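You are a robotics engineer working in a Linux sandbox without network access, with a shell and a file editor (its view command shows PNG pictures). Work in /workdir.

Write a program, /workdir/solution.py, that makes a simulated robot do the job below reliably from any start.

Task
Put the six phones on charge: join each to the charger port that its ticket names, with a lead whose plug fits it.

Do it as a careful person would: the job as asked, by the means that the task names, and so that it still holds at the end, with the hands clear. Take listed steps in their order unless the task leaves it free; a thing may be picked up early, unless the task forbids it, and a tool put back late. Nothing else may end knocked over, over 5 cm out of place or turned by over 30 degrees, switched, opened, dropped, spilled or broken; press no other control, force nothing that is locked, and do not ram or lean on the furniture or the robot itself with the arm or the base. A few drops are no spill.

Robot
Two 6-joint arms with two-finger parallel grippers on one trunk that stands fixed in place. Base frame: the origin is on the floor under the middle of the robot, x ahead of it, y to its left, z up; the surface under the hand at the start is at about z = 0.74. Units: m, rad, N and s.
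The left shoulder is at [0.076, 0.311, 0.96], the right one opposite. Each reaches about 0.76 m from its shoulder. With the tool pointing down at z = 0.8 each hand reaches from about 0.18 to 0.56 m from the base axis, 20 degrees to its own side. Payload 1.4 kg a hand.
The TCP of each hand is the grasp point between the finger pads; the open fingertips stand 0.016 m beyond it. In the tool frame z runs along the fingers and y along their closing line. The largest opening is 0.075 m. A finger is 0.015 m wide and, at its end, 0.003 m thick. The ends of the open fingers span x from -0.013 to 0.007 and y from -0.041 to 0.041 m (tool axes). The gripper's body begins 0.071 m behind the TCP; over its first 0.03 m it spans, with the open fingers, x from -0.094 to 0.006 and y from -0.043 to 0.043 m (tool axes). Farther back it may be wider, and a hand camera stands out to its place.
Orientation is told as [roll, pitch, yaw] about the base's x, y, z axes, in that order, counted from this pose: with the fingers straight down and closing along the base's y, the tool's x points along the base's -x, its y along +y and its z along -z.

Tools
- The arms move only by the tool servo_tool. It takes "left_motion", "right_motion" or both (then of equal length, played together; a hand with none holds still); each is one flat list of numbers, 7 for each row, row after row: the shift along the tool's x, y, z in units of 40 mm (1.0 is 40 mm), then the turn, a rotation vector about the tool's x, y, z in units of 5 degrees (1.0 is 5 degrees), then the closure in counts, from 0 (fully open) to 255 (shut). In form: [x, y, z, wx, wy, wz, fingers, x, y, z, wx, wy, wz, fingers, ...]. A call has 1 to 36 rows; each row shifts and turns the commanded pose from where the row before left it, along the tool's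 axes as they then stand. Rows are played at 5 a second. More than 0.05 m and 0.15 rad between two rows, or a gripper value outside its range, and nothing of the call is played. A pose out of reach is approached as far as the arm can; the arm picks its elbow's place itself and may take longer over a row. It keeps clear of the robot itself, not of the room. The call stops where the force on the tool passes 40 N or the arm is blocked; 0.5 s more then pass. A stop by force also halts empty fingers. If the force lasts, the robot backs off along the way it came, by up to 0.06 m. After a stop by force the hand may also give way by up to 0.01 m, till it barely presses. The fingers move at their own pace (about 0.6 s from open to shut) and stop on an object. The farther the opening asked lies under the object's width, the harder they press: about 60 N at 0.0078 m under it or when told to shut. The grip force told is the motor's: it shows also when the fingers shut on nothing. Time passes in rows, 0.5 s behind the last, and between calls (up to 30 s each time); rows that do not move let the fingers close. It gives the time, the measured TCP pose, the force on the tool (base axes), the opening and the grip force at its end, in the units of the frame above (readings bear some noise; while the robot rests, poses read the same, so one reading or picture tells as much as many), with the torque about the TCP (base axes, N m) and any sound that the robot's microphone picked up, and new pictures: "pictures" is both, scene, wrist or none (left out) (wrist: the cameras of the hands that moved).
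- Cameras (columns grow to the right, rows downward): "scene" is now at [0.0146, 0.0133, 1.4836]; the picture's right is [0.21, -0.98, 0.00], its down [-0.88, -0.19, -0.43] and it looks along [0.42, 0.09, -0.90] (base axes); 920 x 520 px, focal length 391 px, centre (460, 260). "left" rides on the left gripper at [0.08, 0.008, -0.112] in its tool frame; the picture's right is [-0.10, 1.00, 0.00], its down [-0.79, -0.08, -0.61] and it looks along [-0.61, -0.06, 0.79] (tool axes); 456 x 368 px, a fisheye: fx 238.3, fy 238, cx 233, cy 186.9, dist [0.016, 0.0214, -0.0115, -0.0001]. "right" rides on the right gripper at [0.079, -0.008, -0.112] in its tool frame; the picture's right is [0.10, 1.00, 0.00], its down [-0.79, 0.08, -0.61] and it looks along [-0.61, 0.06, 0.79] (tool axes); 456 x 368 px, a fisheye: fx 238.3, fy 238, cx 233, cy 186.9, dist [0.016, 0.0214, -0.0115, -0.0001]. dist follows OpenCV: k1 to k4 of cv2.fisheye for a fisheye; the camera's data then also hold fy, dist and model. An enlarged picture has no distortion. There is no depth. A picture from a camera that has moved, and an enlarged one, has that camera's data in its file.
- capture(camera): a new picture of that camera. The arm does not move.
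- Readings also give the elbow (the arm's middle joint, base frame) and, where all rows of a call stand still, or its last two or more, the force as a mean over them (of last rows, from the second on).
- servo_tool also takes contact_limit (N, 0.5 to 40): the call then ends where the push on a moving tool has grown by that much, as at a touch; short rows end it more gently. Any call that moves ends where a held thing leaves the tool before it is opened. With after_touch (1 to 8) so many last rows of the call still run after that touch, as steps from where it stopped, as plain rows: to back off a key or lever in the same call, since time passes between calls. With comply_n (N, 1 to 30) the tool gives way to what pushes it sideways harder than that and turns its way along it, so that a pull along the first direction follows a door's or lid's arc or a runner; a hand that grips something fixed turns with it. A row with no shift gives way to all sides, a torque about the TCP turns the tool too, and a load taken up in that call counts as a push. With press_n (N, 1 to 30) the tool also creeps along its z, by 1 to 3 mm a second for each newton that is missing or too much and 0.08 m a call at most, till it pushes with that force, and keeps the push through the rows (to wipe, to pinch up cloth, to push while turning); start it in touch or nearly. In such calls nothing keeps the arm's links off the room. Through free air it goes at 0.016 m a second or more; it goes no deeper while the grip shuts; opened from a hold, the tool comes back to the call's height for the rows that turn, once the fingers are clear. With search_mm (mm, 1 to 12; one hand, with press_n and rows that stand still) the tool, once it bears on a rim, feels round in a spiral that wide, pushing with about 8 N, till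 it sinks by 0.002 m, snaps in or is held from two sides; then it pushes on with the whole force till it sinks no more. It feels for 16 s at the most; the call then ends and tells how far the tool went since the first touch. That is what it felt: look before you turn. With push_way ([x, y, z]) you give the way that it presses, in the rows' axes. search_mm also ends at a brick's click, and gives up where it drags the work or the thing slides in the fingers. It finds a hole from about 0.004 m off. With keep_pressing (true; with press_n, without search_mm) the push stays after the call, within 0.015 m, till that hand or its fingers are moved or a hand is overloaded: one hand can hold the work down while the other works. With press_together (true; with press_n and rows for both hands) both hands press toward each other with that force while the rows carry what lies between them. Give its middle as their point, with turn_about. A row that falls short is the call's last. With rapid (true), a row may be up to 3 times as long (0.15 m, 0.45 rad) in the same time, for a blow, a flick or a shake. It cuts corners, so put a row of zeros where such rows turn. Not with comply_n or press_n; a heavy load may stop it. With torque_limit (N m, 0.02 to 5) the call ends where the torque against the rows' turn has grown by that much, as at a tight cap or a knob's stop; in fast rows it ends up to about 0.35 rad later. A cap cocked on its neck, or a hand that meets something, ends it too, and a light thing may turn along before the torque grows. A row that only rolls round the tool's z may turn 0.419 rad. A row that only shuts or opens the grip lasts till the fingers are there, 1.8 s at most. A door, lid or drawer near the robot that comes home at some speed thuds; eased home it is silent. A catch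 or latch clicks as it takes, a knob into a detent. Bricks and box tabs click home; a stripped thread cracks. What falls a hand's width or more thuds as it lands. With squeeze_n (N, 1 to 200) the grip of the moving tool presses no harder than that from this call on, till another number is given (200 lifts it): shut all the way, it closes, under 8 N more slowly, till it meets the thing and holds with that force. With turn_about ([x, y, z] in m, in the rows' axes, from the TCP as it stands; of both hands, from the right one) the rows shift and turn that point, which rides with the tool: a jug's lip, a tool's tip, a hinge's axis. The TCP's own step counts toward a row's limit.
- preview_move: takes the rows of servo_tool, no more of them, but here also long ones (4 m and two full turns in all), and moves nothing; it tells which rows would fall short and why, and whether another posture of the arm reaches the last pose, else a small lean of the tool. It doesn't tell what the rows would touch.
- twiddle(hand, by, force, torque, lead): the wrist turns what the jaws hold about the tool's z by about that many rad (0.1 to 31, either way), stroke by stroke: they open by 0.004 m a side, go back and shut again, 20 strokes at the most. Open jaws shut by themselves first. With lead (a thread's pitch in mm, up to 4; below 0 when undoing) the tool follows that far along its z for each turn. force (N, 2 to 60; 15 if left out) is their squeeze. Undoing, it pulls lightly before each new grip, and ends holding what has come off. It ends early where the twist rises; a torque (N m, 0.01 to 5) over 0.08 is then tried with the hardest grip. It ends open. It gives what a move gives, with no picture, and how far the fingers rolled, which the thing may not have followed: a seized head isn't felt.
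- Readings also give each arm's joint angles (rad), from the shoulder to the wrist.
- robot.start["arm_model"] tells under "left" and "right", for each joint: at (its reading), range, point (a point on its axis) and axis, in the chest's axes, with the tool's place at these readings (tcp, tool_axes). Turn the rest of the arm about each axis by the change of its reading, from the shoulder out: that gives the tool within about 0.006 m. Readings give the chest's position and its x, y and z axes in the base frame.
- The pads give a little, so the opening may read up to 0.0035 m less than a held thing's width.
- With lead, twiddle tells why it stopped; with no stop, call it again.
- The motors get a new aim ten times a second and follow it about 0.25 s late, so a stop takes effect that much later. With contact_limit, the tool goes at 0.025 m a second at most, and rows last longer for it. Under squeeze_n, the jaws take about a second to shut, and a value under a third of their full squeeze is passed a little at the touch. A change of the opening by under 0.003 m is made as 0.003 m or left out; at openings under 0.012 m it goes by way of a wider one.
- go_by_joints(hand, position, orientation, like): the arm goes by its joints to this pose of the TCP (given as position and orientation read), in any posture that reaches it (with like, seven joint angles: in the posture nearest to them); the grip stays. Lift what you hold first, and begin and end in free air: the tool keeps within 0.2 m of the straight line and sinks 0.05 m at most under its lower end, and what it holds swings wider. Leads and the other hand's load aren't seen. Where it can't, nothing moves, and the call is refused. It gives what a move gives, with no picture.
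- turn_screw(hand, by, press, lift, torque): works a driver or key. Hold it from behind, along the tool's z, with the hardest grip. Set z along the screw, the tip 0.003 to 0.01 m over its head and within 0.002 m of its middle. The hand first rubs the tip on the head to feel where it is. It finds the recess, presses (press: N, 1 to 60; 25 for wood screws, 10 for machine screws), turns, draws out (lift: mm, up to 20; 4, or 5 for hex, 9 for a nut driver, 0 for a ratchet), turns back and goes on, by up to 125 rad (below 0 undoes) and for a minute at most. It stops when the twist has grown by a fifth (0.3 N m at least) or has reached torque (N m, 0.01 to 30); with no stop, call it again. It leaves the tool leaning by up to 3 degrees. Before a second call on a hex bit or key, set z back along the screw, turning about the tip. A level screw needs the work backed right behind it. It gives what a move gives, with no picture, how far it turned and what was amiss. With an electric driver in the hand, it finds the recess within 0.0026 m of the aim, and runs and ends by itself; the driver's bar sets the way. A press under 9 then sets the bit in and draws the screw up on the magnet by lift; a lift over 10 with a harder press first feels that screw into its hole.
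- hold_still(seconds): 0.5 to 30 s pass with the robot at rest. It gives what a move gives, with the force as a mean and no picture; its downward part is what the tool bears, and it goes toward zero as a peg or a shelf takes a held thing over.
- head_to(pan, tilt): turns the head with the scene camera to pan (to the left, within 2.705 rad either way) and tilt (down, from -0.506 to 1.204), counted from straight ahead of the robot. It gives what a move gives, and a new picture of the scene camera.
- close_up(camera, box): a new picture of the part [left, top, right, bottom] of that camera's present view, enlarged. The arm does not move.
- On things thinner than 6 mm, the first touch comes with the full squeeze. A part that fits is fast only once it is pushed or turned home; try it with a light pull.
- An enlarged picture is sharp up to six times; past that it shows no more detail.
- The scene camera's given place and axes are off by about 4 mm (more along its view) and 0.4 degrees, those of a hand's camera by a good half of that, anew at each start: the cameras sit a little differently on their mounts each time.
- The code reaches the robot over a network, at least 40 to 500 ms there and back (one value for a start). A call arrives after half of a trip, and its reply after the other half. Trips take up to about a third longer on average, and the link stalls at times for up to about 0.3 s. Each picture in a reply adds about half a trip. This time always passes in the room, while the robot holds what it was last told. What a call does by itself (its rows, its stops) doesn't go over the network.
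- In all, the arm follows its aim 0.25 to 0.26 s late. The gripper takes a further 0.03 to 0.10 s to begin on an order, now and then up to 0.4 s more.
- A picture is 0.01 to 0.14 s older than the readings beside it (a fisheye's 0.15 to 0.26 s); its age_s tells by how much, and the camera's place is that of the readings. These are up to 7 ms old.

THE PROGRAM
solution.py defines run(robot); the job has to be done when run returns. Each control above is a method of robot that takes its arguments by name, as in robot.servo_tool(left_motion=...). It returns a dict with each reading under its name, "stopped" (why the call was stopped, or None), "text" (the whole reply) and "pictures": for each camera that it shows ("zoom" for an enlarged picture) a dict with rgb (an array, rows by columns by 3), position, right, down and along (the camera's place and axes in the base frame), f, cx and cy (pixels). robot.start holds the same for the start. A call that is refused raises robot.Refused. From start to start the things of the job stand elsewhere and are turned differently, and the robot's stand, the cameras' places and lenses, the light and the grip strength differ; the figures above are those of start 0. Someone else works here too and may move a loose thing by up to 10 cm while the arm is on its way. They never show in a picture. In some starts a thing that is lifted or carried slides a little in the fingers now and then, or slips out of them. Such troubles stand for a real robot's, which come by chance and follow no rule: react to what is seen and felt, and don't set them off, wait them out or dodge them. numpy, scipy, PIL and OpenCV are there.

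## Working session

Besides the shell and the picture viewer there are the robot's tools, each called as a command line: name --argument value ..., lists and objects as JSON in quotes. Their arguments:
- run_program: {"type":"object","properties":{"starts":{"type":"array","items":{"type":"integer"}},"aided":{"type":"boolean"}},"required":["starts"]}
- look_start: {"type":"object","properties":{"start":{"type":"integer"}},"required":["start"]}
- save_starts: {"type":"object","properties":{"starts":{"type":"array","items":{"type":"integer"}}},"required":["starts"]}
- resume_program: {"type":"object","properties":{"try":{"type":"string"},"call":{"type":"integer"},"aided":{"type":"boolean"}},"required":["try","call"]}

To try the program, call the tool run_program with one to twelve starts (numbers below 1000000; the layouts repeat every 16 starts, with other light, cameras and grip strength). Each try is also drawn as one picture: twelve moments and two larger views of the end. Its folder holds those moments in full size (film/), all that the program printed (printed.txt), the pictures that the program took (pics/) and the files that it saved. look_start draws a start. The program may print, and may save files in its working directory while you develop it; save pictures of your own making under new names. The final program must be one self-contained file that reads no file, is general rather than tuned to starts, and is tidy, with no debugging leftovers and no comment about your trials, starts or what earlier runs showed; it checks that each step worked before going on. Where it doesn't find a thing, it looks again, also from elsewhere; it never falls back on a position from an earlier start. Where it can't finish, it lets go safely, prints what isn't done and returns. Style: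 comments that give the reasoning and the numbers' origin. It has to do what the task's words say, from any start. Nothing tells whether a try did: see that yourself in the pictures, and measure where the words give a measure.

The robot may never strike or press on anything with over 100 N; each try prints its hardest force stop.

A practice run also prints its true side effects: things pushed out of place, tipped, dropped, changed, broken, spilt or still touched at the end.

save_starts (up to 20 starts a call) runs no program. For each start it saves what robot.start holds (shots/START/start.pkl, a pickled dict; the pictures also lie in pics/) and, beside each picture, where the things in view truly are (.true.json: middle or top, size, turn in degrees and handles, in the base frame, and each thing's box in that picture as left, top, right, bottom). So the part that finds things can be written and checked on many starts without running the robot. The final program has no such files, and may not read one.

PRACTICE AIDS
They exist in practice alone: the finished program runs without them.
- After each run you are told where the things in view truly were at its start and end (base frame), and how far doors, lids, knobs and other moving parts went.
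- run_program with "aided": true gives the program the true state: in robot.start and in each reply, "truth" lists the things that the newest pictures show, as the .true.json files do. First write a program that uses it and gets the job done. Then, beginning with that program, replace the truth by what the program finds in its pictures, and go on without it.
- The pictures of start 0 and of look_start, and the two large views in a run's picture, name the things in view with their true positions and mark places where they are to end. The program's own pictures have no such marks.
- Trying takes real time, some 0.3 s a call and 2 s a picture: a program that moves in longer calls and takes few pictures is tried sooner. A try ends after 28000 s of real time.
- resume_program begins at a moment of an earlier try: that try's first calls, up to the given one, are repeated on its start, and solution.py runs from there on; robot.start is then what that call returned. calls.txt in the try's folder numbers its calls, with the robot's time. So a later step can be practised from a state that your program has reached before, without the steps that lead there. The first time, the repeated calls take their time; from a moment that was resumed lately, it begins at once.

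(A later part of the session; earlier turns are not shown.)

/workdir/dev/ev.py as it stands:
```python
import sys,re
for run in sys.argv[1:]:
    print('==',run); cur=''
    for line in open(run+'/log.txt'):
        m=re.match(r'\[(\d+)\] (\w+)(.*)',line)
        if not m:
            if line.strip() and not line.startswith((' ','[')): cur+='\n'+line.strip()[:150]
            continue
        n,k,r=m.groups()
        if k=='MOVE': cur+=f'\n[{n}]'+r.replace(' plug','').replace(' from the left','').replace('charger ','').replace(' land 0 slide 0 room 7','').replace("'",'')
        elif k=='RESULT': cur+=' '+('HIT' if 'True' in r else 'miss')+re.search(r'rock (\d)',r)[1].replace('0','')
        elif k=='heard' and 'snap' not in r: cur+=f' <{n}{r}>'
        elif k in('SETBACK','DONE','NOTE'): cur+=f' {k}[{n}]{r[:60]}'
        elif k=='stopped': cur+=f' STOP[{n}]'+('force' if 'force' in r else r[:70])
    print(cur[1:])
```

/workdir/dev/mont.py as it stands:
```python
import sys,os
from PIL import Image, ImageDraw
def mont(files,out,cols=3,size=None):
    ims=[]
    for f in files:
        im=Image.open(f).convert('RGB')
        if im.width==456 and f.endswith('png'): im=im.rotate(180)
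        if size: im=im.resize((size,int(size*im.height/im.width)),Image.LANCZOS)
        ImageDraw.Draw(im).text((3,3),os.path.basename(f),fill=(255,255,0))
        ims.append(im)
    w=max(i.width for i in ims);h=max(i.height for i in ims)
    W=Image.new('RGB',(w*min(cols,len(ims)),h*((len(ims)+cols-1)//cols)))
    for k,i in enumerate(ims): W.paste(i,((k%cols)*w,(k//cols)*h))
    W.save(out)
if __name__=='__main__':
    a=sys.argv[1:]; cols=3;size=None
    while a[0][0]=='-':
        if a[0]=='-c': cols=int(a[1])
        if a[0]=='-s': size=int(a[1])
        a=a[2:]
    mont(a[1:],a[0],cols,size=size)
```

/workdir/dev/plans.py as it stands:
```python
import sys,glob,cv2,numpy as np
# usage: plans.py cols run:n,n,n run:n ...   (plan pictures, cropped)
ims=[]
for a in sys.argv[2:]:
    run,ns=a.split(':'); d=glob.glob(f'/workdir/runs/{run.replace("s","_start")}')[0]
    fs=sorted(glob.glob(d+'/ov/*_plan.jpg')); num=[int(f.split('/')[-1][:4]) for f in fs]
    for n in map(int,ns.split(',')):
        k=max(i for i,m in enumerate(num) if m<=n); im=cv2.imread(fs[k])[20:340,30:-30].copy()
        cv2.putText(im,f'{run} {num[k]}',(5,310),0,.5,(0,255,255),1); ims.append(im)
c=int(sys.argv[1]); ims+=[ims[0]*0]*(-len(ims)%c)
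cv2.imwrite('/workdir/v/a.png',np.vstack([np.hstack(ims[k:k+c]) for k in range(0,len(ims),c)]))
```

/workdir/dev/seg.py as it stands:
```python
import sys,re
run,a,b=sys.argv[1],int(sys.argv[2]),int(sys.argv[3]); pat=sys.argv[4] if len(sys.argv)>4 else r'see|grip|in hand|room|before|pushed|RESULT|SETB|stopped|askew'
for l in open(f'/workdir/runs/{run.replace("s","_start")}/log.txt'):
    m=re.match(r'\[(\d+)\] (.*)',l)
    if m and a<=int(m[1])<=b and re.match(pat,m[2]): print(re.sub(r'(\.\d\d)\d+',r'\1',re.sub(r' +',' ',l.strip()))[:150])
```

```bash
cd /workdir && cat src/f_table.py; cat src/d_plugs.py
```

```text
# ---------------------------------------------------------------- what lies on the mat

GRIP_AT = 0.65   # where the fingertips take a plug's body, as a share of its length from the front
TILT = 30 * DEG  # forward, so that the hand reaches the ports and its fingers clear the charger's top


def grasp_pose(footing):
    """The tool pose with the fingertips on either side of a place, in line with its heading."""
    return footing @ hand_pose((0, 0, 0), 0, TILT) @ rigid(-FINGERTIP)


class Plug:
    def __init__(self, colour, kind, pose, quality=0.0):
        self.colour, self.kind, self.shape, self.pose = colour, kind, SHAPES[kind], pose
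        self.quality = quality  # of the sighting: 1.5 for a plug in plain view, under 1 for a mere stretch of cord
        self.hold = np.eye(4)   # how the grasp is to differ from the usual one

    @property
    def middle(self):
        return carry(self.pose, self.shape.middle)

    def __str__(self):
        return f"{self.colour} {self.kind} plug"

    def about_face(self):
        """The same body taken for a plug that points the other way."""
        return Plug(self.colour, self.kind, self.pose @ rigid(-self.shape.length * X) @ turned(Z, np.pi), self.quality)

    @property
    def pitch(self):
        """How far its nose points down."""
        return -np.arcsin(self.pose[2, 0])

    def footing(self):
        """The place where the fingertips are to close on it, with its heading: on the mat, unless
        the plug is higher up than the error of a sighting can account for."""
        spot = carry(self.pose, -GRIP_AT * self.shape.length * X) - Z * self.shape.height / 2
        return rigid(spot * (1, 1, spot[2] > 3)) @ turned(Z, heading(self.pose))

    def grasp(self, ahead=0):
        """The tool pose that takes it, or one that lies so much farther ahead. It follows a marked pitch."""
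        dip = np.clip(self.pitch - np.clip(self.pitch, -6 * DEG, 6 * DEG), -8 * DEG, 25 * DEG)
        return grasp_pose(self.footing() @ rigid(ahead * X) @ self.hold @ turned(Y, dip))


class Table:
    """The mat as the head camera sees it now: a plan of 1 mm cells with a mask for each lead."""

    PLAN = lattice(np.arange(-404.0, -4), np.arange(-560.0, 560), 5)

    def __init__(self, views, station):
        self.views, self.station = views, station
        self.eye = views[0].pose[:3, 3]
        image = flatten(views, self.PLAN)
        usual = np.median(image[200:, 200:-200][image[200:, 200:-200].any(2)], axis=0)
        # The table's wooden edge has the colour of a lead: keep to the hull of the mat's largest patch.
        ratio = image / usual
        plain = (np.abs(ratio @ OPPONENTS) < 0.13 * ratio.mean(2)) & (np.abs(ratio.mean(2) - 1) < 0.35)
        plain = cv2.morphologyEx(plain.astype(np.uint8), cv2.MORPH_OPEN, np.ones((5, 5)))
        labels, _ = ndimage.label(cv2.morphologyEx(plain, cv2.MORPH_CLOSE, np.ones((9, 9))))
        patch = (labels == np.bincount(labels.ravel())[1:].argmax() + 1).astype(np.uint8)
        ground = cv2.fillConvexPoly(patch, cv2.convexHull(cv2.findNonZero(patch)), 1) * image.any(2)
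        # The light is uneven, so the mat's colour is taken locally, as the median over 6 cm.
        coarse = np.where((ground * plain)[..., None], image, usual)[2::4, 2::4].astype(np.uint8)
        self.mat = cv2.resize(cv2.blur(cv2.medianBlur(coarse, 15).astype(np.float32), (5, 5)), ground.shape[::-1])
        # Along the station's foot runs a band of shade, which is not to be taken for the black lead.
        band = (image / self.mat)[-40:].mean(2)
        self.mat[-40:] *= np.clip(ndimage.median_filter(band, (1, 81)), 0.55, 1)[..., None]
        self.masks = {colour: (likeness(image / self.mat, colour) * ground).astype(np.float32) for colour in COLOURS}
        for port in station.phones:  # the cradles are as dark as a lead
            self.masks["black"][(self.PLAN[..., 0] > -13) & (np.abs(self.PLAN[..., 1] - port.place[1]) < 55)] = 0
        for port in station.filled():
            self.masks[port.colour] *= 1 - self.hidden_by(carry(rigid(port.place), SHAPES[port.kind].hull))
        self.covered = np.max(list(self.masks.values()), axis=0)
        self.cords = {colour: self.points(colour) for colour in COLOURS}

    def at_height(self, points, heights):
        """Points moved along the head camera's lines of sight."""
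        return self.eye + (points - self.eye) * ((heights - self.eye[2]) / (points[..., 2] - self.eye[2]))[..., None]

    def cells(self, points):
        """Column and row at which the plan shows points."""
        return (self.at_height(points, self.PLAN[0, 0, 2]) - self.PLAN[0, 0])[..., 1::-1]

    def hidden_by(self, solid):
        mask = np.zeros(self.PLAN.shape[:2], np.uint8)
        return cv2.fillConvexPoly(mask, cv2.convexHull(self.cells(solid).round().astype(np.int32)), 1)

    def tidied(self, colour):
        """A lead's mask without specks."""
        mask = self.masks[colour] > 0.5
        if colour == "black":  # the shadows at the foot of the station and of the other leads are as dark
            others = np.max([self.masks[other] for other in COLOURS if other != colour], axis=0) > 0.5
            mask &= ~ndimage.binary_dilation(others, np.ones((9, 9))) & (self.PLAN[..., 0] < -24)
        labels, _ = ndimage.label(ndimage.binary_opening(mask, np.ones((2, 2))))
        return (labels > 0) & (np.bincount(labels.ravel())[labels] > 30)

    def points(self, colour):
        """Points 2 mm apart all over a lead. From a port its cord hangs out some 15 cm before it meets the mat."""
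        points = self.PLAN[::2, ::2][self.tidied(colour)[::2, ::2]]
        ports = [port.place for port in self.station.filled() if port.colour == colour]
        if not ports:
            return points
        distance = np.linalg.norm((points[:, None] - ports)[..., :2], axis=2).min(1)
        return self.at_height(points, np.interp(distance, (45, 160), (PORT_HEIGHT, 5)))

    def fit(self, colour, kind, guess, doubt, reaches):
        middle = carry(guess, SHAPES[kind].middle)
        view = max(self.views, key=lambda v: np.minimum(v.project(middle), v.size - v.project(middle)).min())
        mat = sample(self.mat, self.cells(middle)[None, None])[0, 0]
        pose, _, share = fit_plug(view, mat, colour, kind, guess, doubt, reaches)
        return Plug(colour, kind, pose, share)

    def sightings(self, colour, kind):
        """Where such a plug may lie, the best first."""
        shape, found = SHAPES[kind], []
        for score, row, column, yaw in plug_candidates(self.masks[colour], kind)[:6]:
            lying = rigid(self.at_height(self.PLAN[row, column], shape.height / 2)) @ turned(Z, yaw)
            fits = [self.fit(colour, kind, lying @ rigid(X * shift - shape.middle),
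                             spread((3, 1.5, 0.3), (3, 2, 6)), (3, 2, 1, 1)) for shift in (-4, 0, 4)]
            found.append(max(fits, key=lambda plug: plug.quality))
            cord = [self.cells(place[:3, 3] + 2 * Z) for place in self.cord_behind(found[-1])[3:15]]
            trails = sum(sample(self.masks[colour], cell[None, None])[0, 0] for cell in cord)  # a plug has a cord
            found[-1].quality += 0.5 * score - 0.3 * ramp(trails, 5, 0)
        return sorted(found, key=lambda plug: -plug.quality)

    def at_port(self, port, colour):
        """The plug that sits or hangs in a port."""
        doubt = spread((2.5, 0.3, 0.2), (1, 1, 4))
        fits = [self.fit(colour, port.kind, rigid(port.place - X * out), doubt, (3, 2, 1, 1)) for out in (0, 4, 8)]
        return max(fits, key=lambda plug: plug.quality)

    def gapes(self, port):
        """Whether a port is plainly empty. The limits lie midway between what empty and filled ports score."""
        return find_opening(self.views, port.place[1], port.kind, 1.5)[0] > (0.86 if port.kind == "wide" else 0.42)

    def cord_behind(self, plug):
        """Places 4 mm apart along the cord behind a plug, each heading for the plug. The cord is
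        followed through stretches where other leads cover it."""
        support = np.maximum(self.masks[plug.colour], 0.4 * self.covered)
        place, places = plug.footing() @ rigid(X * (GRIP_AT - 1) * plug.shape.length), []
        ahead = np.outer(-np.arange(2, 15), X) + 2 * Z
        for _ in range(50):
            ways = [place @ turned(Z, angle) for angle in np.array([0, -6, 6, -12, 12, -20, 20, -28, 28]) * DEG]
            scores = sample(support, self.cells(np.array([carry(way, ahead) for way in ways]))).mean(1)
            if scores.max() < 0.3 or not -390 < place[0, 3] < -12:
                break
            place = ways[np.argmax(scores - 0.01 * np.arange(len(ways)))] @ rigid(-4 * X)
            places.append(place)
        return places

    def lying_on(self, plug):
        """For each other lead, at how many places 2 mm apart it covers a plug's cord."""
        line = [carry(place, [(0, 0, 2), (2, 0, 2)]) for place in self.cord_behind(plug)] + [[plug.middle] * 2]
        return Counter({colour: np.sum(sample(mask, self.cells(np.array(line))) > 0.7)
                        for colour, mask in self.masks.items() if colour != plug.colour})

    def clutter(self, plug, cord):
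        """Points of all leads, as if lying on the mat, but for those of a plug and the cord behind it."""
        own = self.cords[plug.colour]
        beyond = np.abs(carry(inverse(plug.pose), self.at_height(own, np.full(len(own), 5))) - plug.shape.middle)
        apart = (beyond[:, 0] > plug.shape.length / 2 + 8) | (beyond[:, 1] > plug.shape.width / 2 + 5)
        for place in cord:
            apart &= np.linalg.norm((own - place[:3, 3])[:, :2], axis=1) > 6.5
        others = [points for colour, points in self.cords.items() if colour != plug.colour]
        return np.vstack([own[apart]] + others) * (1, 1, 0) + 3 * Z

    def clear_spots(self, colour, y):
        """Places on the mat for a plug, those first that are free of other leads and near to y."""
        taken = np.max([mask for other, mask in self.masks.items() if other != colour], axis=0) > 0.5
        room = cv2.distanceTransform((~taken).astype(np.uint8), cv2.DIST_L2, 5)
        spots = lattice(np.arange(-200, -99, 10), y + np.arange(-90, 91, 10), 0).reshape(-1, 3)
        way = np.linalg.norm(spots - (-120, y, 0), axis=1)
        worth = np.minimum(sample(room, self.cells(spots)[None])[0], 30) - 0.1 * way
        return spots[np.argsort(-worth)[:60]]


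# ---------------------------------------------------------------- plugs and leads

class Shape:
    """A kind of plug. Its frame has the origin in the middle of the body's front face, which
    rests on the port when the plug is home, x along the metal tip and y across the flats."""

    def __init__(self, length, width, height, tip, tip_width, tip_height):
        self.length, self.width, self.height, self.tip = length, width, height, tip
        self.middle = np.array([-length / 2, 0, 0])
        self.body = np.vstack([self.ring(x, width - 2 * bevel, height - 2 * bevel, 0.3 * height - bevel)
                               for x, bevel in ((0, 0.75), (-0.75, 0), (0.75 - length, 0), (-length, 0.75))])
        self.metal = np.vstack([self.ring(x, tip_width, tip_height * taper, 0.2) for x, taper in
                                ((0, 1), (tip - 2, 1), (tip, 0.4))])
        self.hull = corners((-length - 4, 1), (-width / 2 - 2, width / 2 + 2), (-height / 2 - 2, height / 2 + 2))
        # The edges between the rear face and the top and sides, as in panel_edges, and those faces' normals.
        faces = [(Z, height, Y, width), (Y, width, Z, height), (-Y, width, Z, height)]
        self.creases = np.array([[*(X * (0.75 - length) + up * depth / 2 + along * part * (span / 2 - 0.3 * height)),
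                                  *-X, *along, 1, *up]
                                 for up, depth, along, span in faces for part in np.linspace(-1, 1, 16)])
        self.sleeve = np.vstack([self.ring(-length, 6, 6, 3), self.ring(-length - 14, 4, 4, 2)])

    @staticmethod
    def ring(x, width, height, radius):
        """A cross-section with rounded corners."""
        angles = (np.arange(24) + 0.5) * np.pi / 12
        way = np.c_[np.cos(angles), np.sin(angles)]
        return np.c_[np.full(24, x), np.sign(way) * (width / 2 - radius, height / 2 - radius) + way * radius]


SHAPES = {  # measured from pictures
    "wide": Shape(28.0, 16.0, 9.0, 9.0, 12.0, 4.8),
    "small": Shape(24.0, 12.1, 7.7, 6.0, 8.0, 2.6),
    "pin": Shape(24.0, 8.4, 8.5, 14.0, 3.0, 3.0),
}

# The leads' colours as multiples of the mat's, which takes out the light and the camera's cast.
COLOURS = {
    "black": (0.48, 0.46, 0.45), "white": (1.80, 1.78, 1.72), "teal": (0.50, 1.14, 1.10),
    "pink": (1.72, 1.02, 1.22), "brown": (0.97, 0.71, 0.53), "yellow": (1.70, 1.42, 0.45),
}
OPPONENTS = np.array([1, -0.5 + 0.866j, -0.5 - 0.866j])  # rgb to a plane with grey at 0 and hue as angle


def ramp(value, low, high):
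    return np.clip((value - low) / (high - low), 0, 1)


def likeness(rgb, colour):
    """How much pixels, given as multiples of the mat's colour, look like a lead (0 to 1)."""
    light = rgb.mean(-1)
    tint = rgb @ OPPONENTS / (light + 0.1)
    if colour == "black":
        return ramp(light, 0.72, 0.58) * ramp(np.abs(tint), 0.35, 0.22)
    if colour == "white":
        return ramp(light, 1.15, 1.35) * ramp(np.abs(tint), 0.3, 0.2)
    own = np.array(COLOURS[colour])
    tint = tint / (own @ OPPONENTS / (own.mean() + 0.1))
    return ramp(np.abs(tint), 0.3, 0.6) * ramp(np.abs(np.angle(tint)), 17 * DEG, 10 * DEG)


def contrast(rgb, colour):
    """A sum of the channels that is high on a lead; being linear, it keeps blurred edges in place."""
    if colour in ("black", "white"):
        return rgb.mean(-1) * (1 if colour == "white" else -1)
    own = np.array(COLOURS[colour]) @ OPPONENTS
    return (rgb @ OPPONENTS / own).real


def silhouette(view, pose, points):
    """Samples half a millimetre apart on the outline of a convex solid: the points, in the
    solid's frame, and their outward normals in the picture."""
    seen = carry(pose, points)
    pixels = view.pixels(seen)
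    hull = cv2.convexHull(pixels.astype(np.float32), returnPoints=False).ravel()
    hull = np.r_[hull, hull[0]]
    sides = np.diff(pixels[hull], axis=0)
    way = np.r_[0, np.cumsum(np.linalg.norm(sides, axis=1))]
    at = np.arange(0, way[-1], 0.5 * view.f / seen[0, 2])
    normals = sides[np.searchsorted(way, at, "right") - 1][:, ::-1] * (1, -1)
    samples = np.column_stack([np.interp(at, way, points[hull, k]) for k in range(3)])
    return samples, normals / np.linalg.norm(normals, axis=1, keepdims=True)


def fit_plug(view, mat, colour, kind, guess, doubt, reaches, hidden=(), shaded=False):
    """Fit a plug's body to its outline; poses are in the station frame. Returns the pose, its
    covariance and the share of the outline that agrees. Where the hand shades the plug's top, the
    crease between that and the light rear face is fitted too; it tells pitch from distance."""
    rgb, mask, shape = view.rgb / mat, view.cover(hidden), SHAPES[kind]

    def outline(pose):
        points, normals = silhouette(view, pose, shape.body)
        pixels = view.pixels(carry(pose, points))
        sleeve = cv2.convexHull(view.pixels(carry(pose, shape.sleeve)).astype(np.float32))
        keep = view.inside(pixels, 3) & (sample(mask, pixels[None])[0] == 0)
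        keep &= [cv2.pointPolygonTest(sleeve, pixel, False) < 0 for pixel in pixels]
        crease = shape.creases[shaded & (shape.creases[:, 10:] @ guess[2, :3] > 0.6)]
        return (np.vstack([points[keep], crease[:, :3]]),
                np.vstack([normals[keep], edge_normals(view, pose, crease)[1]]),
                np.r_[np.ones(keep.sum(), bool), np.zeros(len(crease), bool)])

    def find(pixels, normals, outside, reach):
        line = profiles(rgb, pixels, normals, reach + 4)
        slope = -ndimage.gaussian_filter1d(contrast(line, colour), 1.0, order=1)
        inner, outer = np.roll(line, 3, 1), np.roll(line, -3, 1)
        light, grey = inner.mean(-1), np.abs(inner @ OPPONENTS) < 0.3 * inner.mean(-1)
        if colour == "white":  # shade dims it to the mat's grey, and gloss lifts black nearly as far
            fits = grey & (light > 0.6)
        elif colour == "black":
            fits = grey & (light < 0.9) & (light < 0.88 * outer.mean(-1))
        else:
            fits = (likeness(inner, colour) > 0.4) & (contrast(outer, colour) < 0.6 * contrast(inner, colour))
        rise = ndimage.gaussian_filter1d(np.log(line.mean(-1) + 0.2), 1.0, order=1)
        rise *= (likeness(inner, colour) > 0.4) | grey & (colour in ("black", "white"))
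        return np.where(outside, steepest(slope, fits & (slope > 0.015), reach), steepest(rise, rise > 0.012, reach))

    change, left, points, agree = fit_pose(view, inverse(view.pose) @ guess, doubt, outline, find, reaches, 0.5)
    return guess @ motion(change), left, agree.mean() if len(agree) else 0.0


def template(kind, yaw):
    """What a plug that lies on the mat looks like in a plan of 1 mm cells, about its body's middle:
    the lead's colour on the body and the sleeve, and none in a band around the body."""
    shape = SHAPES[kind]
    x, y, _ = np.moveaxis(carry(turned(Z, -yaw), lattice(np.arange(-36, 37), np.arange(-36, 37), 0)), -1, 0)
    beyond = np.maximum(np.abs(x) - shape.length / 2 - 1, np.abs(y) - shape.width / 2)
    body = beyond < -0.5
    sleeve = (x < -shape.length / 2 - 3) & (x > -shape.length / 2 - 19) & (np.abs(y) < 1.6)
    band = (beyond > 2) & (beyond < 5) & ((x > 0) | (np.abs(y) > 4.5))
    return (0.8 * body / body.sum() + 0.2 * sleeve / sleeve.sum() - 1.2 * band / band.sum()).astype(np.float32)


def plug_candidates(mask, kind):
    """Places in a plan where the body of such a plug may lie: (score, row, column, yaw), best first."""
    thick = cv2.distanceTransform((cv2.blur(mask, (3, 3)) > 0.5).astype(np.uint8), cv2.DIST_L2, 5) > 2.9
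    padded, found = np.pad(mask, 50), []
    yaws = np.arange(-180, 180, 7.5) * DEG
    templates = [template(kind, yaw) for yaw in yaws]
    for rows, columns in ndimage.find_objects(ndimage.label(ndimage.binary_dilation(thick, iterations=3))[0]):
        window = padded[rows.start + 10:rows.stop + 90, columns.start + 10:columns.stop + 90]
        score = np.array([cv2.matchTemplate(window, pattern, cv2.TM_CCORR) for pattern in templates])
        top = score.max(0)
        for row, column in zip(*np.nonzero((top == ndimage.maximum_filter(top, 13)) & (top > 0.35))):
            found.append((top[row, column], rows.start + row - 4, columns.start + column - 4,
                          yaws[score[:, row, column].argmax()]))
    inside = [find for find in found if 0 <= find[1] < mask.shape[0] and 0 <= find[2] < mask.shape[1]]
    return sorted(inside, reverse=True)
```

```bash
cd /workdir && python3 dev/plans.py 2 035s41:260,276,301,326,601,629,655,764 >/dev/null; ls runs/035_start41/ov | tr '\n' ' ' | tail -c 1500
```

```text
0335a_seen.jpg 0339a_held.jpg 0351a_plan.jpg 0354a_loc.jpg 0355a_seen.jpg 0357a_seen.jpg 0362a_held.jpg 0366a_held.jpg 0368a_loc.jpg 0370a_loc.jpg 0389a_plan.jpg 0392a_loc.jpg 0393a_seen.jpg 0395a_seen.jpg 0400a_held.jpg 0404a_held.jpg 0406a_loc.jpg 0408a_loc.jpg 0423a_plan.jpg 0426a_loc.jpg 0427a_seen.jpg 0429a_seen.jpg 0432a_seen.jpg 0436a_held.jpg 0441a_held.jpg 0443a_loc.jpg 0445a_loc.jpg 0466a_plan.jpg 0469a_loc.jpg 0470a_seen.jpg 0472a_seen.jpg 0477a_held.jpg 0481a_held.jpg 0483a_loc.jpg 0485a_loc.jpg 0503a_plan.jpg 0506a_loc.jpg 0507a_seen.jpg 0509a_seen.jpg 0514a_held.jpg 0518a_held.jpg 0520a_loc.jpg 0522a_loc.jpg 0541a_plan.jpg 0544a_loc.jpg 0545a_seen.jpg 0547a_seen.jpg 0552a_held.jpg 0556a_held.jpg 0567a_plan.jpg 0570a_loc.jpg 0571a_seen.jpg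 0573a_seen.jpg 0576a_seen.jpg 0580a_held.jpg 0584a_held.jpg 0586a_loc.jpg 0588a_loc.jpg 0601a_plan.jpg 0604a_loc.jpg 0605a_seen.jpg 0607a_seen.jpg 0610a_seen.jpg 0614a_held.jpg 0629a_plan.jpg 0632a_loc.jpg 0633a_seen.jpg 0635a_seen.jpg 0638a_seen.jpg 0641a_held.jpg 0655a_plan.jpg 0658a_loc.jpg 0659a_seen.jpg 0666a_plan.jpg 0669a_loc.jpg 0670a_seen.jpg 0672a_seen.jpg 0675a_seen.jpg 0682a_plan.jpg 0685a_loc.jpg 0686a_seen.jpg 0693a_plan.jpg 0696a_loc.jpg 0697a_seen.jpg 0704a_plan.jpg 0707a_loc.jpg 0708a_seen.jpg 0715a_plan.jpg 0718a_loc.jpg 0719a_seen.jpg 0721a_seen.jpg 0724a_seen.jpg 0731a_plan.jpg 0734a_loc.jpg 0735a_seen.jpg 0742a_plan.jpg 0745a_loc.jpg 0746a_seen.jpg 0753a_plan.jpg 0756a_loc.jpg 0757a_seen.jpg 0764a_plan.jpg 
```

View /workdir/v/a.png

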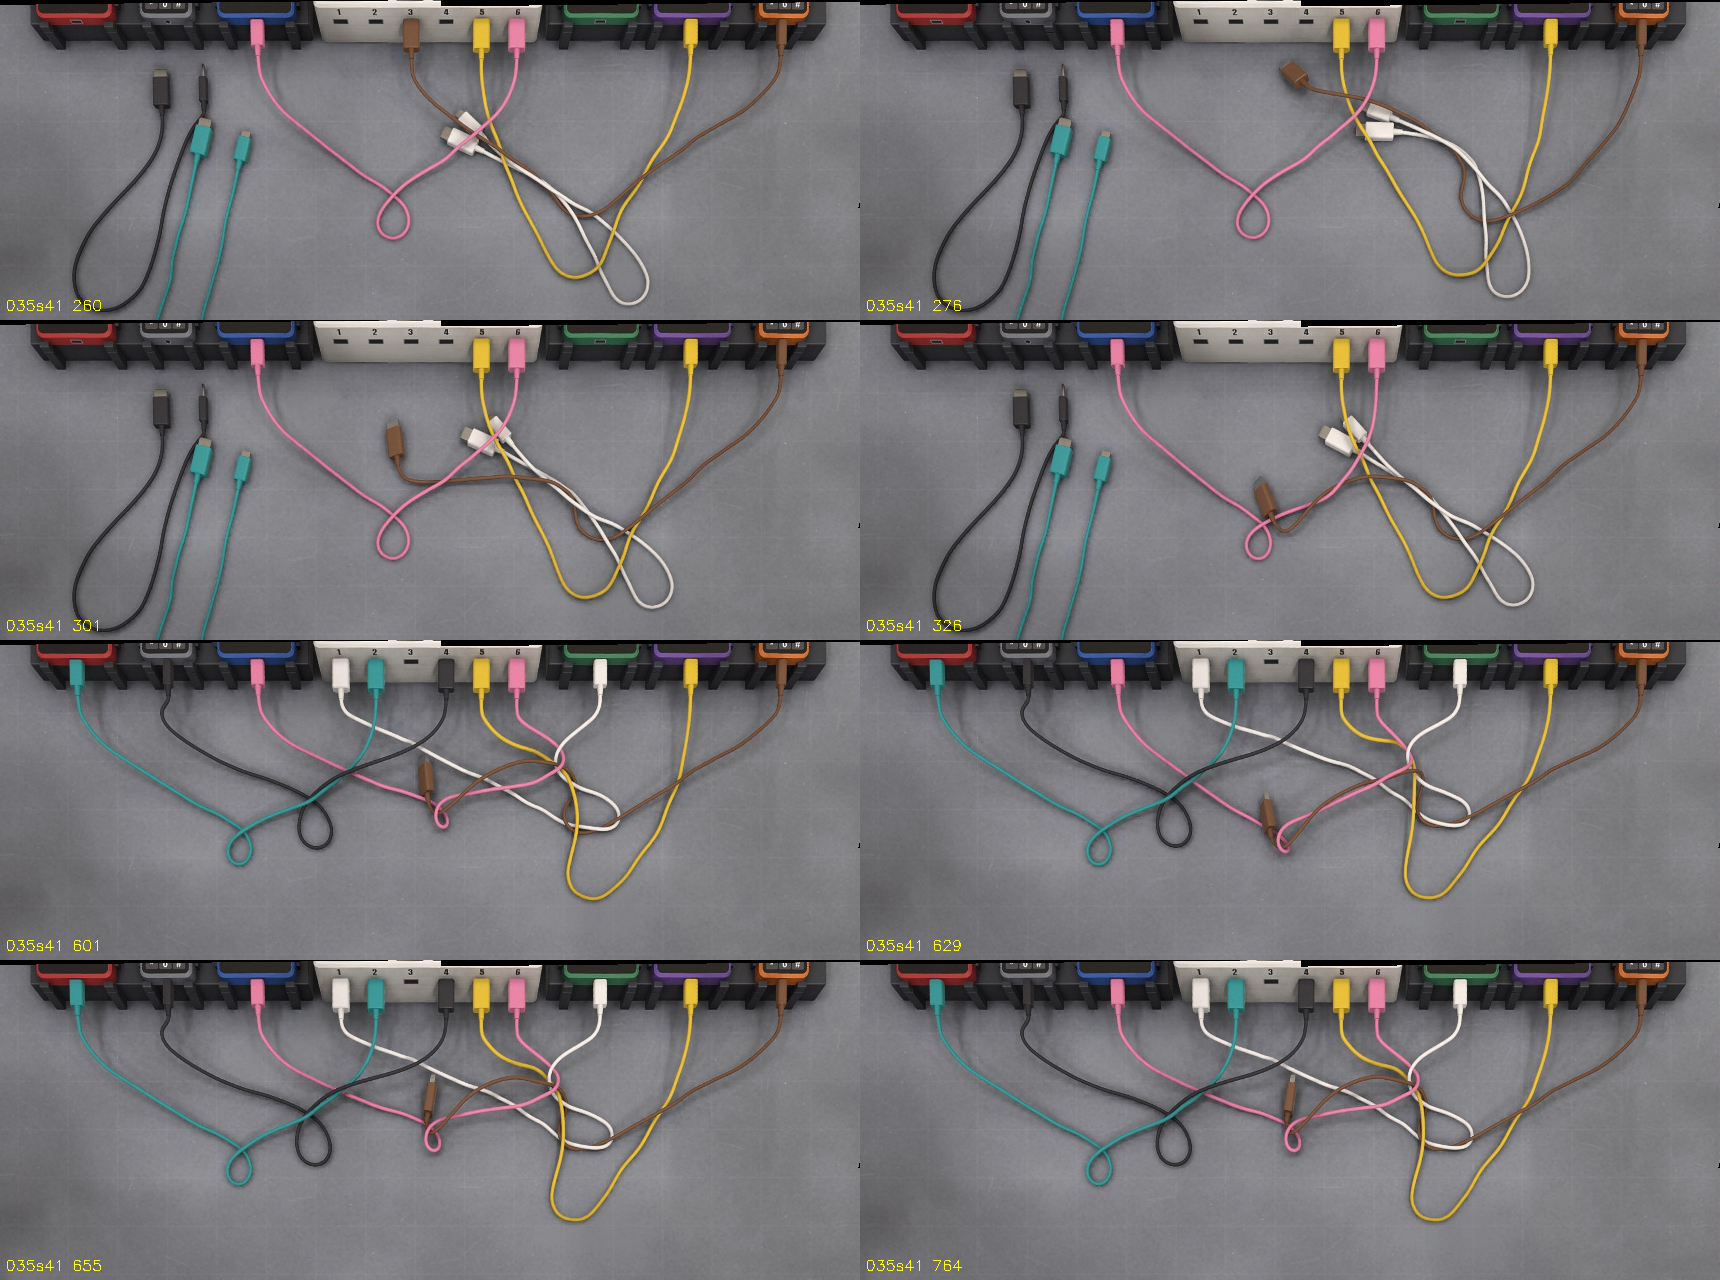

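```bash
cd /workdir && python3 dev/plans.py 2 035s37:120,172,215,238,581,643,727,834 >/dev/null; python3 dev/seg.py 035s37 172 215 'RESULT|STOP|pop|room|in hand' | cut -c1-170; python3 dev/seg.py 035s37 727 834 'RESULT|STOP|pop|room|in hand|before|see|grip' | cut -c1-170
```

```text
[183] in hand share 0.39 [-0.81 -0.07 0.03 50.86 0.77 -0.06] first 0.36
[188] in hand share 0.62 [ -0.68 0.29 0.39 -13.78 -2.27 -0.64] first 0.55
[188] room 10.20 tilt 30.83 roll 0.44
[205] RESULT black pin plug rock 5 [15.12 1.61 3.98] True
[731] see teal small plug share 0.88 [ -0.25 -0.62 -0.25 -28.64 25.77 -6.74] first 0.37
[733] see teal small plug share 1.00 [-0.28 0.01 0.56 -0.85 1.21 1.19] first 1.00
[736] see teal small plug share 1.00 [-2.25 -0.73 -0.26 -0.28 0.14 -0.24] first 1.00
[738] grip 10.1
[739] in hand share 0.87 [ -2.27 0.69 -1.08 -32.65 1.04 1.6 ] first 0.40
[743] in hand share 0.97 [ 0.8 0.01 -0.32 -2.22 -1.34 -1.17] first 0.97
[743] room 4.89 tilt 35.61 roll 34.96
[747] before [-4.85 -2.15 -4.13]
[760] RESULT teal small plug rock 0 [-1.79 -0.81 -2.96] False
[764] in hand share 0.86 [-0.05 0.03 -0.4 -3.53 -0.2 -0.51] first 0.86
[764] room 4.21 tilt 36.86 roll 36.30
[768] before [-5.12 -0.3 -4.43]
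[781] RESULT teal small plug rock 0 [-2.38 -0.77 -2.93] False
[785] in hand share 0.79 [-0.53 0.03 -0.3 -2.82 -0.13 -0.06] first 0.79
[785] room 3.87 tilt 37.12 roll 35.58
[789] before [-6.01 -1.88 -5. ]
[801] RESULT teal small plug rock 0 [-3.03 1.43 -3.85] False
[805] in hand share 0.89 [ 0.01 -0.02 -0.85 -13.59 0.82 -0.69] first 0.70
[805] room 3.99 tilt 37.43 roll 46.37
[809] before [-4.02 -2.01 -4.26]
[822] RESULT teal small plug rock 0 [-2.02 -0.01 -2.68] False
```

View /workdir/v/a.png

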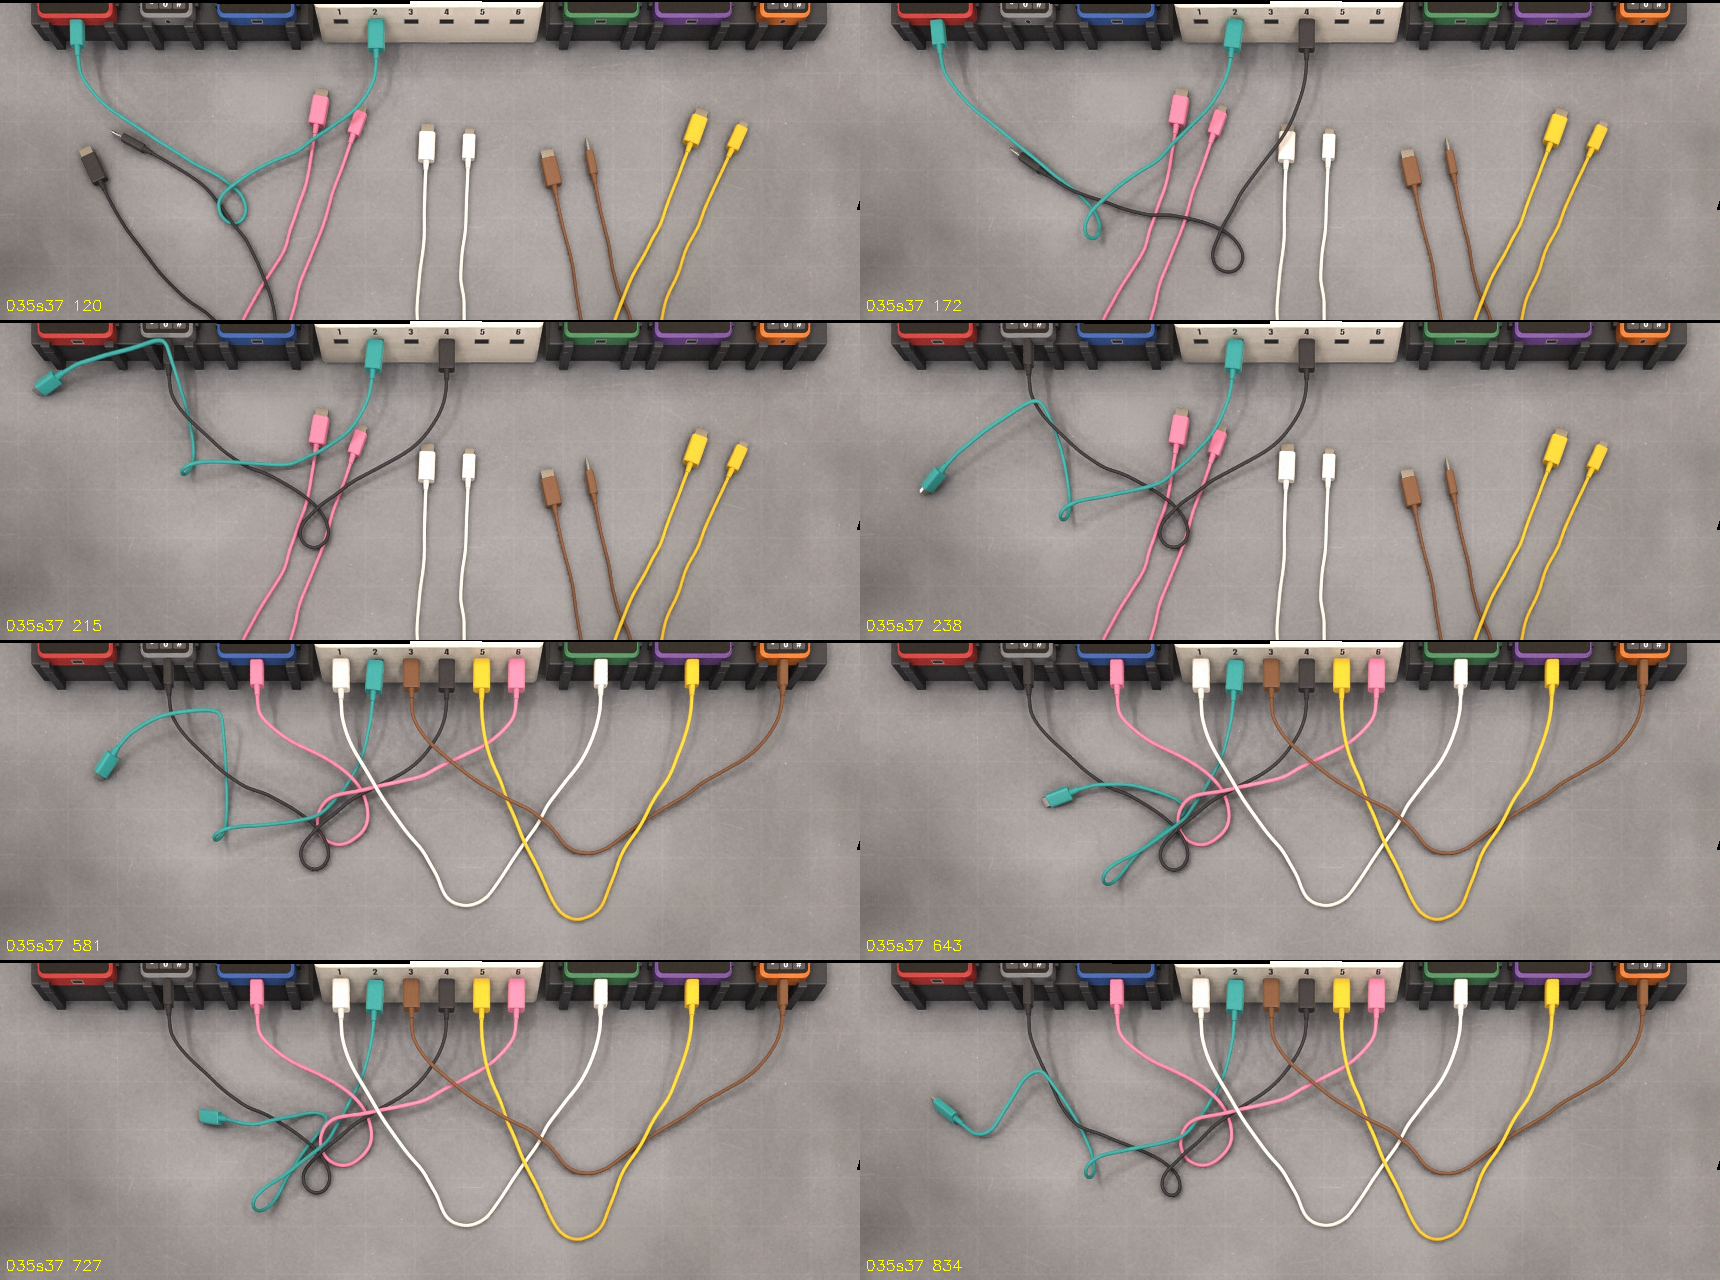

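```bash
cd /workdir && python3 dev/seg.py 035s37 172 190 '.' | cut -c1-150 | head -30; ls runs/035_start37/ov | awk -F'a_' '$1>=172 && $1<=190' | tr '\n' ' '; cd runs/035_start37/ov; python3 /workdir/dev/mont.py -c 3 /workdir/v/a.png $(ls | awk -F'a_' '$1>172 && $1<=188')
```

```text
[172] at charger port 2 teal wide plug 1.00 x -0.2 a -7.8
[172] at phone 1 from the left teal small plug 1.00 x 0.0 a 5.8
[172] at charger port 4 black wide plug 0.97 x 0.3 a -0.3
[172] ontop {'black': {'teal': 3}, 'pink': {'black': 2, 'teal': 1}, 'brown': {'yellow': 3}}
[172] MOVE black pin plug [-123. 259.] 53 phone 2 from the left ['l'] q1.41 land 0 slide 38 room -2
[175] locate left at [-127. 251. 51.] n 110 share 1.00 d [ 0.22 -0. -0.05] [-0.11 -0.1 0.01] sig [1.26 1.04 0.89]
[176] see black pin plug share 0.86 [ 0.68 -0.61 -1.17 -2.96 1.93 -0.74] first 0.86
[178] see black pin plug share 0.81 [ 0.83 0.85 -0.3 0.48 -0.09 0.2 ] first 0.81
[181] down [ 1.63 0.31 0.86 -0.1 0.27 0. ] z -1.57
[182] grip 7.0
[183] in hand share 0.39 [-0.81 -0.07 0.03 50.86 0.77 -0.06] first 0.36
[185] heard pop
[188] in hand share 0.62 [ -0.68 0.29 0.39 -13.78 -2.27 -0.64] first 0.55
[188] room 10.20 tilt 30.83 roll 0.44
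[190] locate left at [-47. 248. 39.] n 66 share 1.00 d [-0.44 -1.92 0.11] [-0.1 0.03 -0.32] sig [1.2 1.08 1.1 ]
0172a_plan.jpg 0175a_loc.jpg 0176a_seen.jpg 0178a_seen.jpg 0183a_held.jpg 0188a_held.jpg 0190a_loc.jpg 
```

View /workdir/v/a.png

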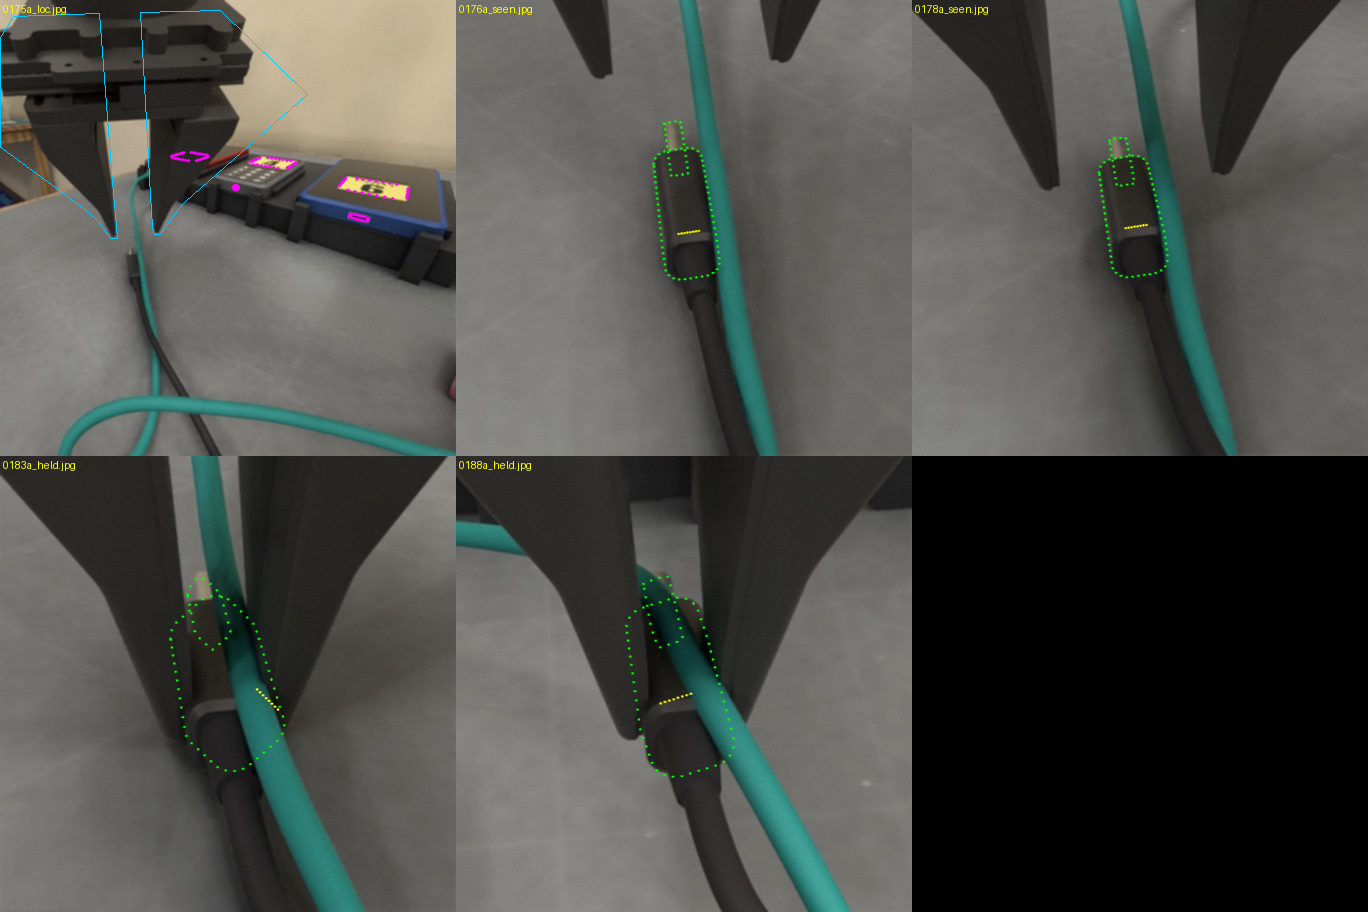

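```bash
cd /workdir && for d in runs/029_* runs/032_* runs/033_* runs/035_*; do python3 dev/ev.py $d | grep -E 'pop' | sed "s#^#$(basename $d) #" | cut -c1-230; done
```

```text
032_start14 [639] teal wide [-100.   62.] -85 port 2 [l] q1.24 land 6 slide 25 room 0   NOTE[639] tow left [-106.  148.] [39. 60.] NOTE[646] tow grip 3.2 <647 pop> NOTE[655] lost charger port 4 black wide plug
035_start37 [172] black pin [-123.  259.] 53 phone 2 [l] q1.41 land 0 slide 38 room -2   <185 pop> STOP[204]: stopped in row 11 (left hand): the arm was blocked; the commanded po STOP[205]: stopped in row 11 (left hand): the arm w
035_start39 [480] pink wide [-95. 128.] 17 port 6 [l, r] q1.49 land 0 slide 23 room 1   NOTE[480] tow left [-169.  103.] [-77. -33.] NOTE[487] tow grip 4.3 <492 pop> NOTE[496] lost charger port 4 black wide plug
035_start39 [618] pink wide [-122.  127.] 5 port 6 [l, r] q1.30 land 12 slide 15 room 4   <634 pop> STOP[642]: stopped in row 8 (left hand): the arm was blocked; the commanded pos miss HIT NOTE[668] lost phone 3 from the left pink
035_start41 [260] white small [-85. -41.] 46 phone 4 [l, r] q0.83 land 0 slide 0 room -2   NOTE[260] tow right [-144. -117.] [ 19. -78.] NOTE[267] tow grip 2.3 <268 pop> NOTE[276] lost charger port 3 brown wide plug
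035_start44 [361] brown wide [-116. -135.] 22 port 3 [r] q1.35 land -39 slide 54 room 7   <377 pop> HIT NOTE[397] lost phone 4 from the left white small plug
```

```bash
cd /workdir && for d in runs/029_* runs/032_* runs/033_* runs/035_*; do echo -n "$(basename $d | sed 's/_start/s/') "; python3 dev/ev.py $d | python3 -c "
import sys,re
out=[];order=[]
for l in sys.stdin:
    m=re.match(r'\[(\d+)\] (\w+) (\w+) ',l)
    if not m: continue
    c=m[2][:3]
    if c not in order: order.append(c)
    r=re.search(r'room (-?\d+)',l)
    f=''
    if 'tow ' in l: f+='T'
    if 'pop' in l: f+='!'
    if 'SETBACK' in l: f+='S'
    if 'REVERSED' in l: f+='R'
    if f or (r and int(r[1])<2): out.append(c+m[3][0]+(r[1] if r else '')+f)
print(' '.join(order),'|',' '.join(out))
"; done
```

```text
029s1 tea pin whi yel bro bla | blaw-2T blap-1TS
029s10 pin yel bro whi bla tea | 
029s11 whi bla tea bro yel pin | whisS pins-10T
029s5 tea bla pin whi yel bro | blap-2T blap-2
029s8 pin whi bro bla tea yel | 
029s9 yel bro pin whi tea bla | whis-1T whis-2S whiw-2T whiw1 whis-10T blap-10T blap-16T whisS whisT whisS whisS whisT
032s13 tea pin yel bro whi bla | 
032s14 whi pin bla tea yel bro | teaw-2T teas1T teaw4S teaw-1T teaw-1S teaw-0T teaw1S teaw1S teaw0T! blaw3S blaw7S teaw1S teaw1S
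032s15 pin whi bla tea bro yel | pinsS pinsS pinsS whiwS whiwS whiwS blaw7S blapS blaw7S blapS blaw7S blapS teawS teasS teawS teasS teawS teasS whiw4S whiw4TS whiw4S pinsS pinsT pinsS blaw7S blap7S blaw7T blap7T blapS blawS teawS teasS teawT teasT teasS teaw7S whiw4S whiw4T whiw3S pinsS pinsT pinsS blap7S blawS blapT teasS teaw7S teasT teawT teasS teawS blawT blapS blawS whiw3S pinsS teasS blapS blawS teawS
032s28 pin tea whi bro yel bla | brow-2T
033s14 whi pin tea yel bro bla | whisS blaw-0T blap-2T blap-2 blap-1T blap-2S blap-2TR blap7SR blap-2T blap5T blap7S blap2S
033s15 whi pin bla tea bro yel | whiwS teas-2T
033s19 whi pin bro bla tea yel | whiwS pins-2TS pins-2
033s25 yel bro pin tea bla whi | yelwS blap-12T blap-16T blap-2T whis-2T
035s33 tea pin whi yel bro bla | blaw-2T blap-2SR blaw-2S blap7S blap7S blap-2
035s35 whi bla tea pin yel bro | pins-2T pins-2
035s37 tea bla pin whi yel bro | blap-2T blap-2! teasR teasSR teasSR teasTR teasSR teasR teasTR teasR teasR teasTR teasR teasR teas7S
035s39 whi bla tea yel bro pin | brop2SR brow2SR brop-2S brow-1S brop2S pinw1T! blaw7S pinw4! pins-14T pins-19S pins-24T pins-21T brop-2S pins-27T brop7T pins-28T pins-2T
035s41 yel bro pin whi tea bla | whis-2T! browS browS blapS blap-2 brow4S brow5S brow5S brow5S brow5S brow5S brow5S brow5S brow5S brow5S brow5S
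035s42 pin yel bro whi bla tea | whis1T
035s43 bro whi bla tea yel pin | pins-11T
035s44 pin tea whi bro yel bla | brow-2T brow7! whis-28T
035s45 tea pin yel bro whi bla | 
035s46 whi pin tea yel bro bla | blap0T blaw-1T blap7R
035s47 whi pin bla tea bro yel | pinw-2T
035s56 pin whi bro bla tea yel | 
```

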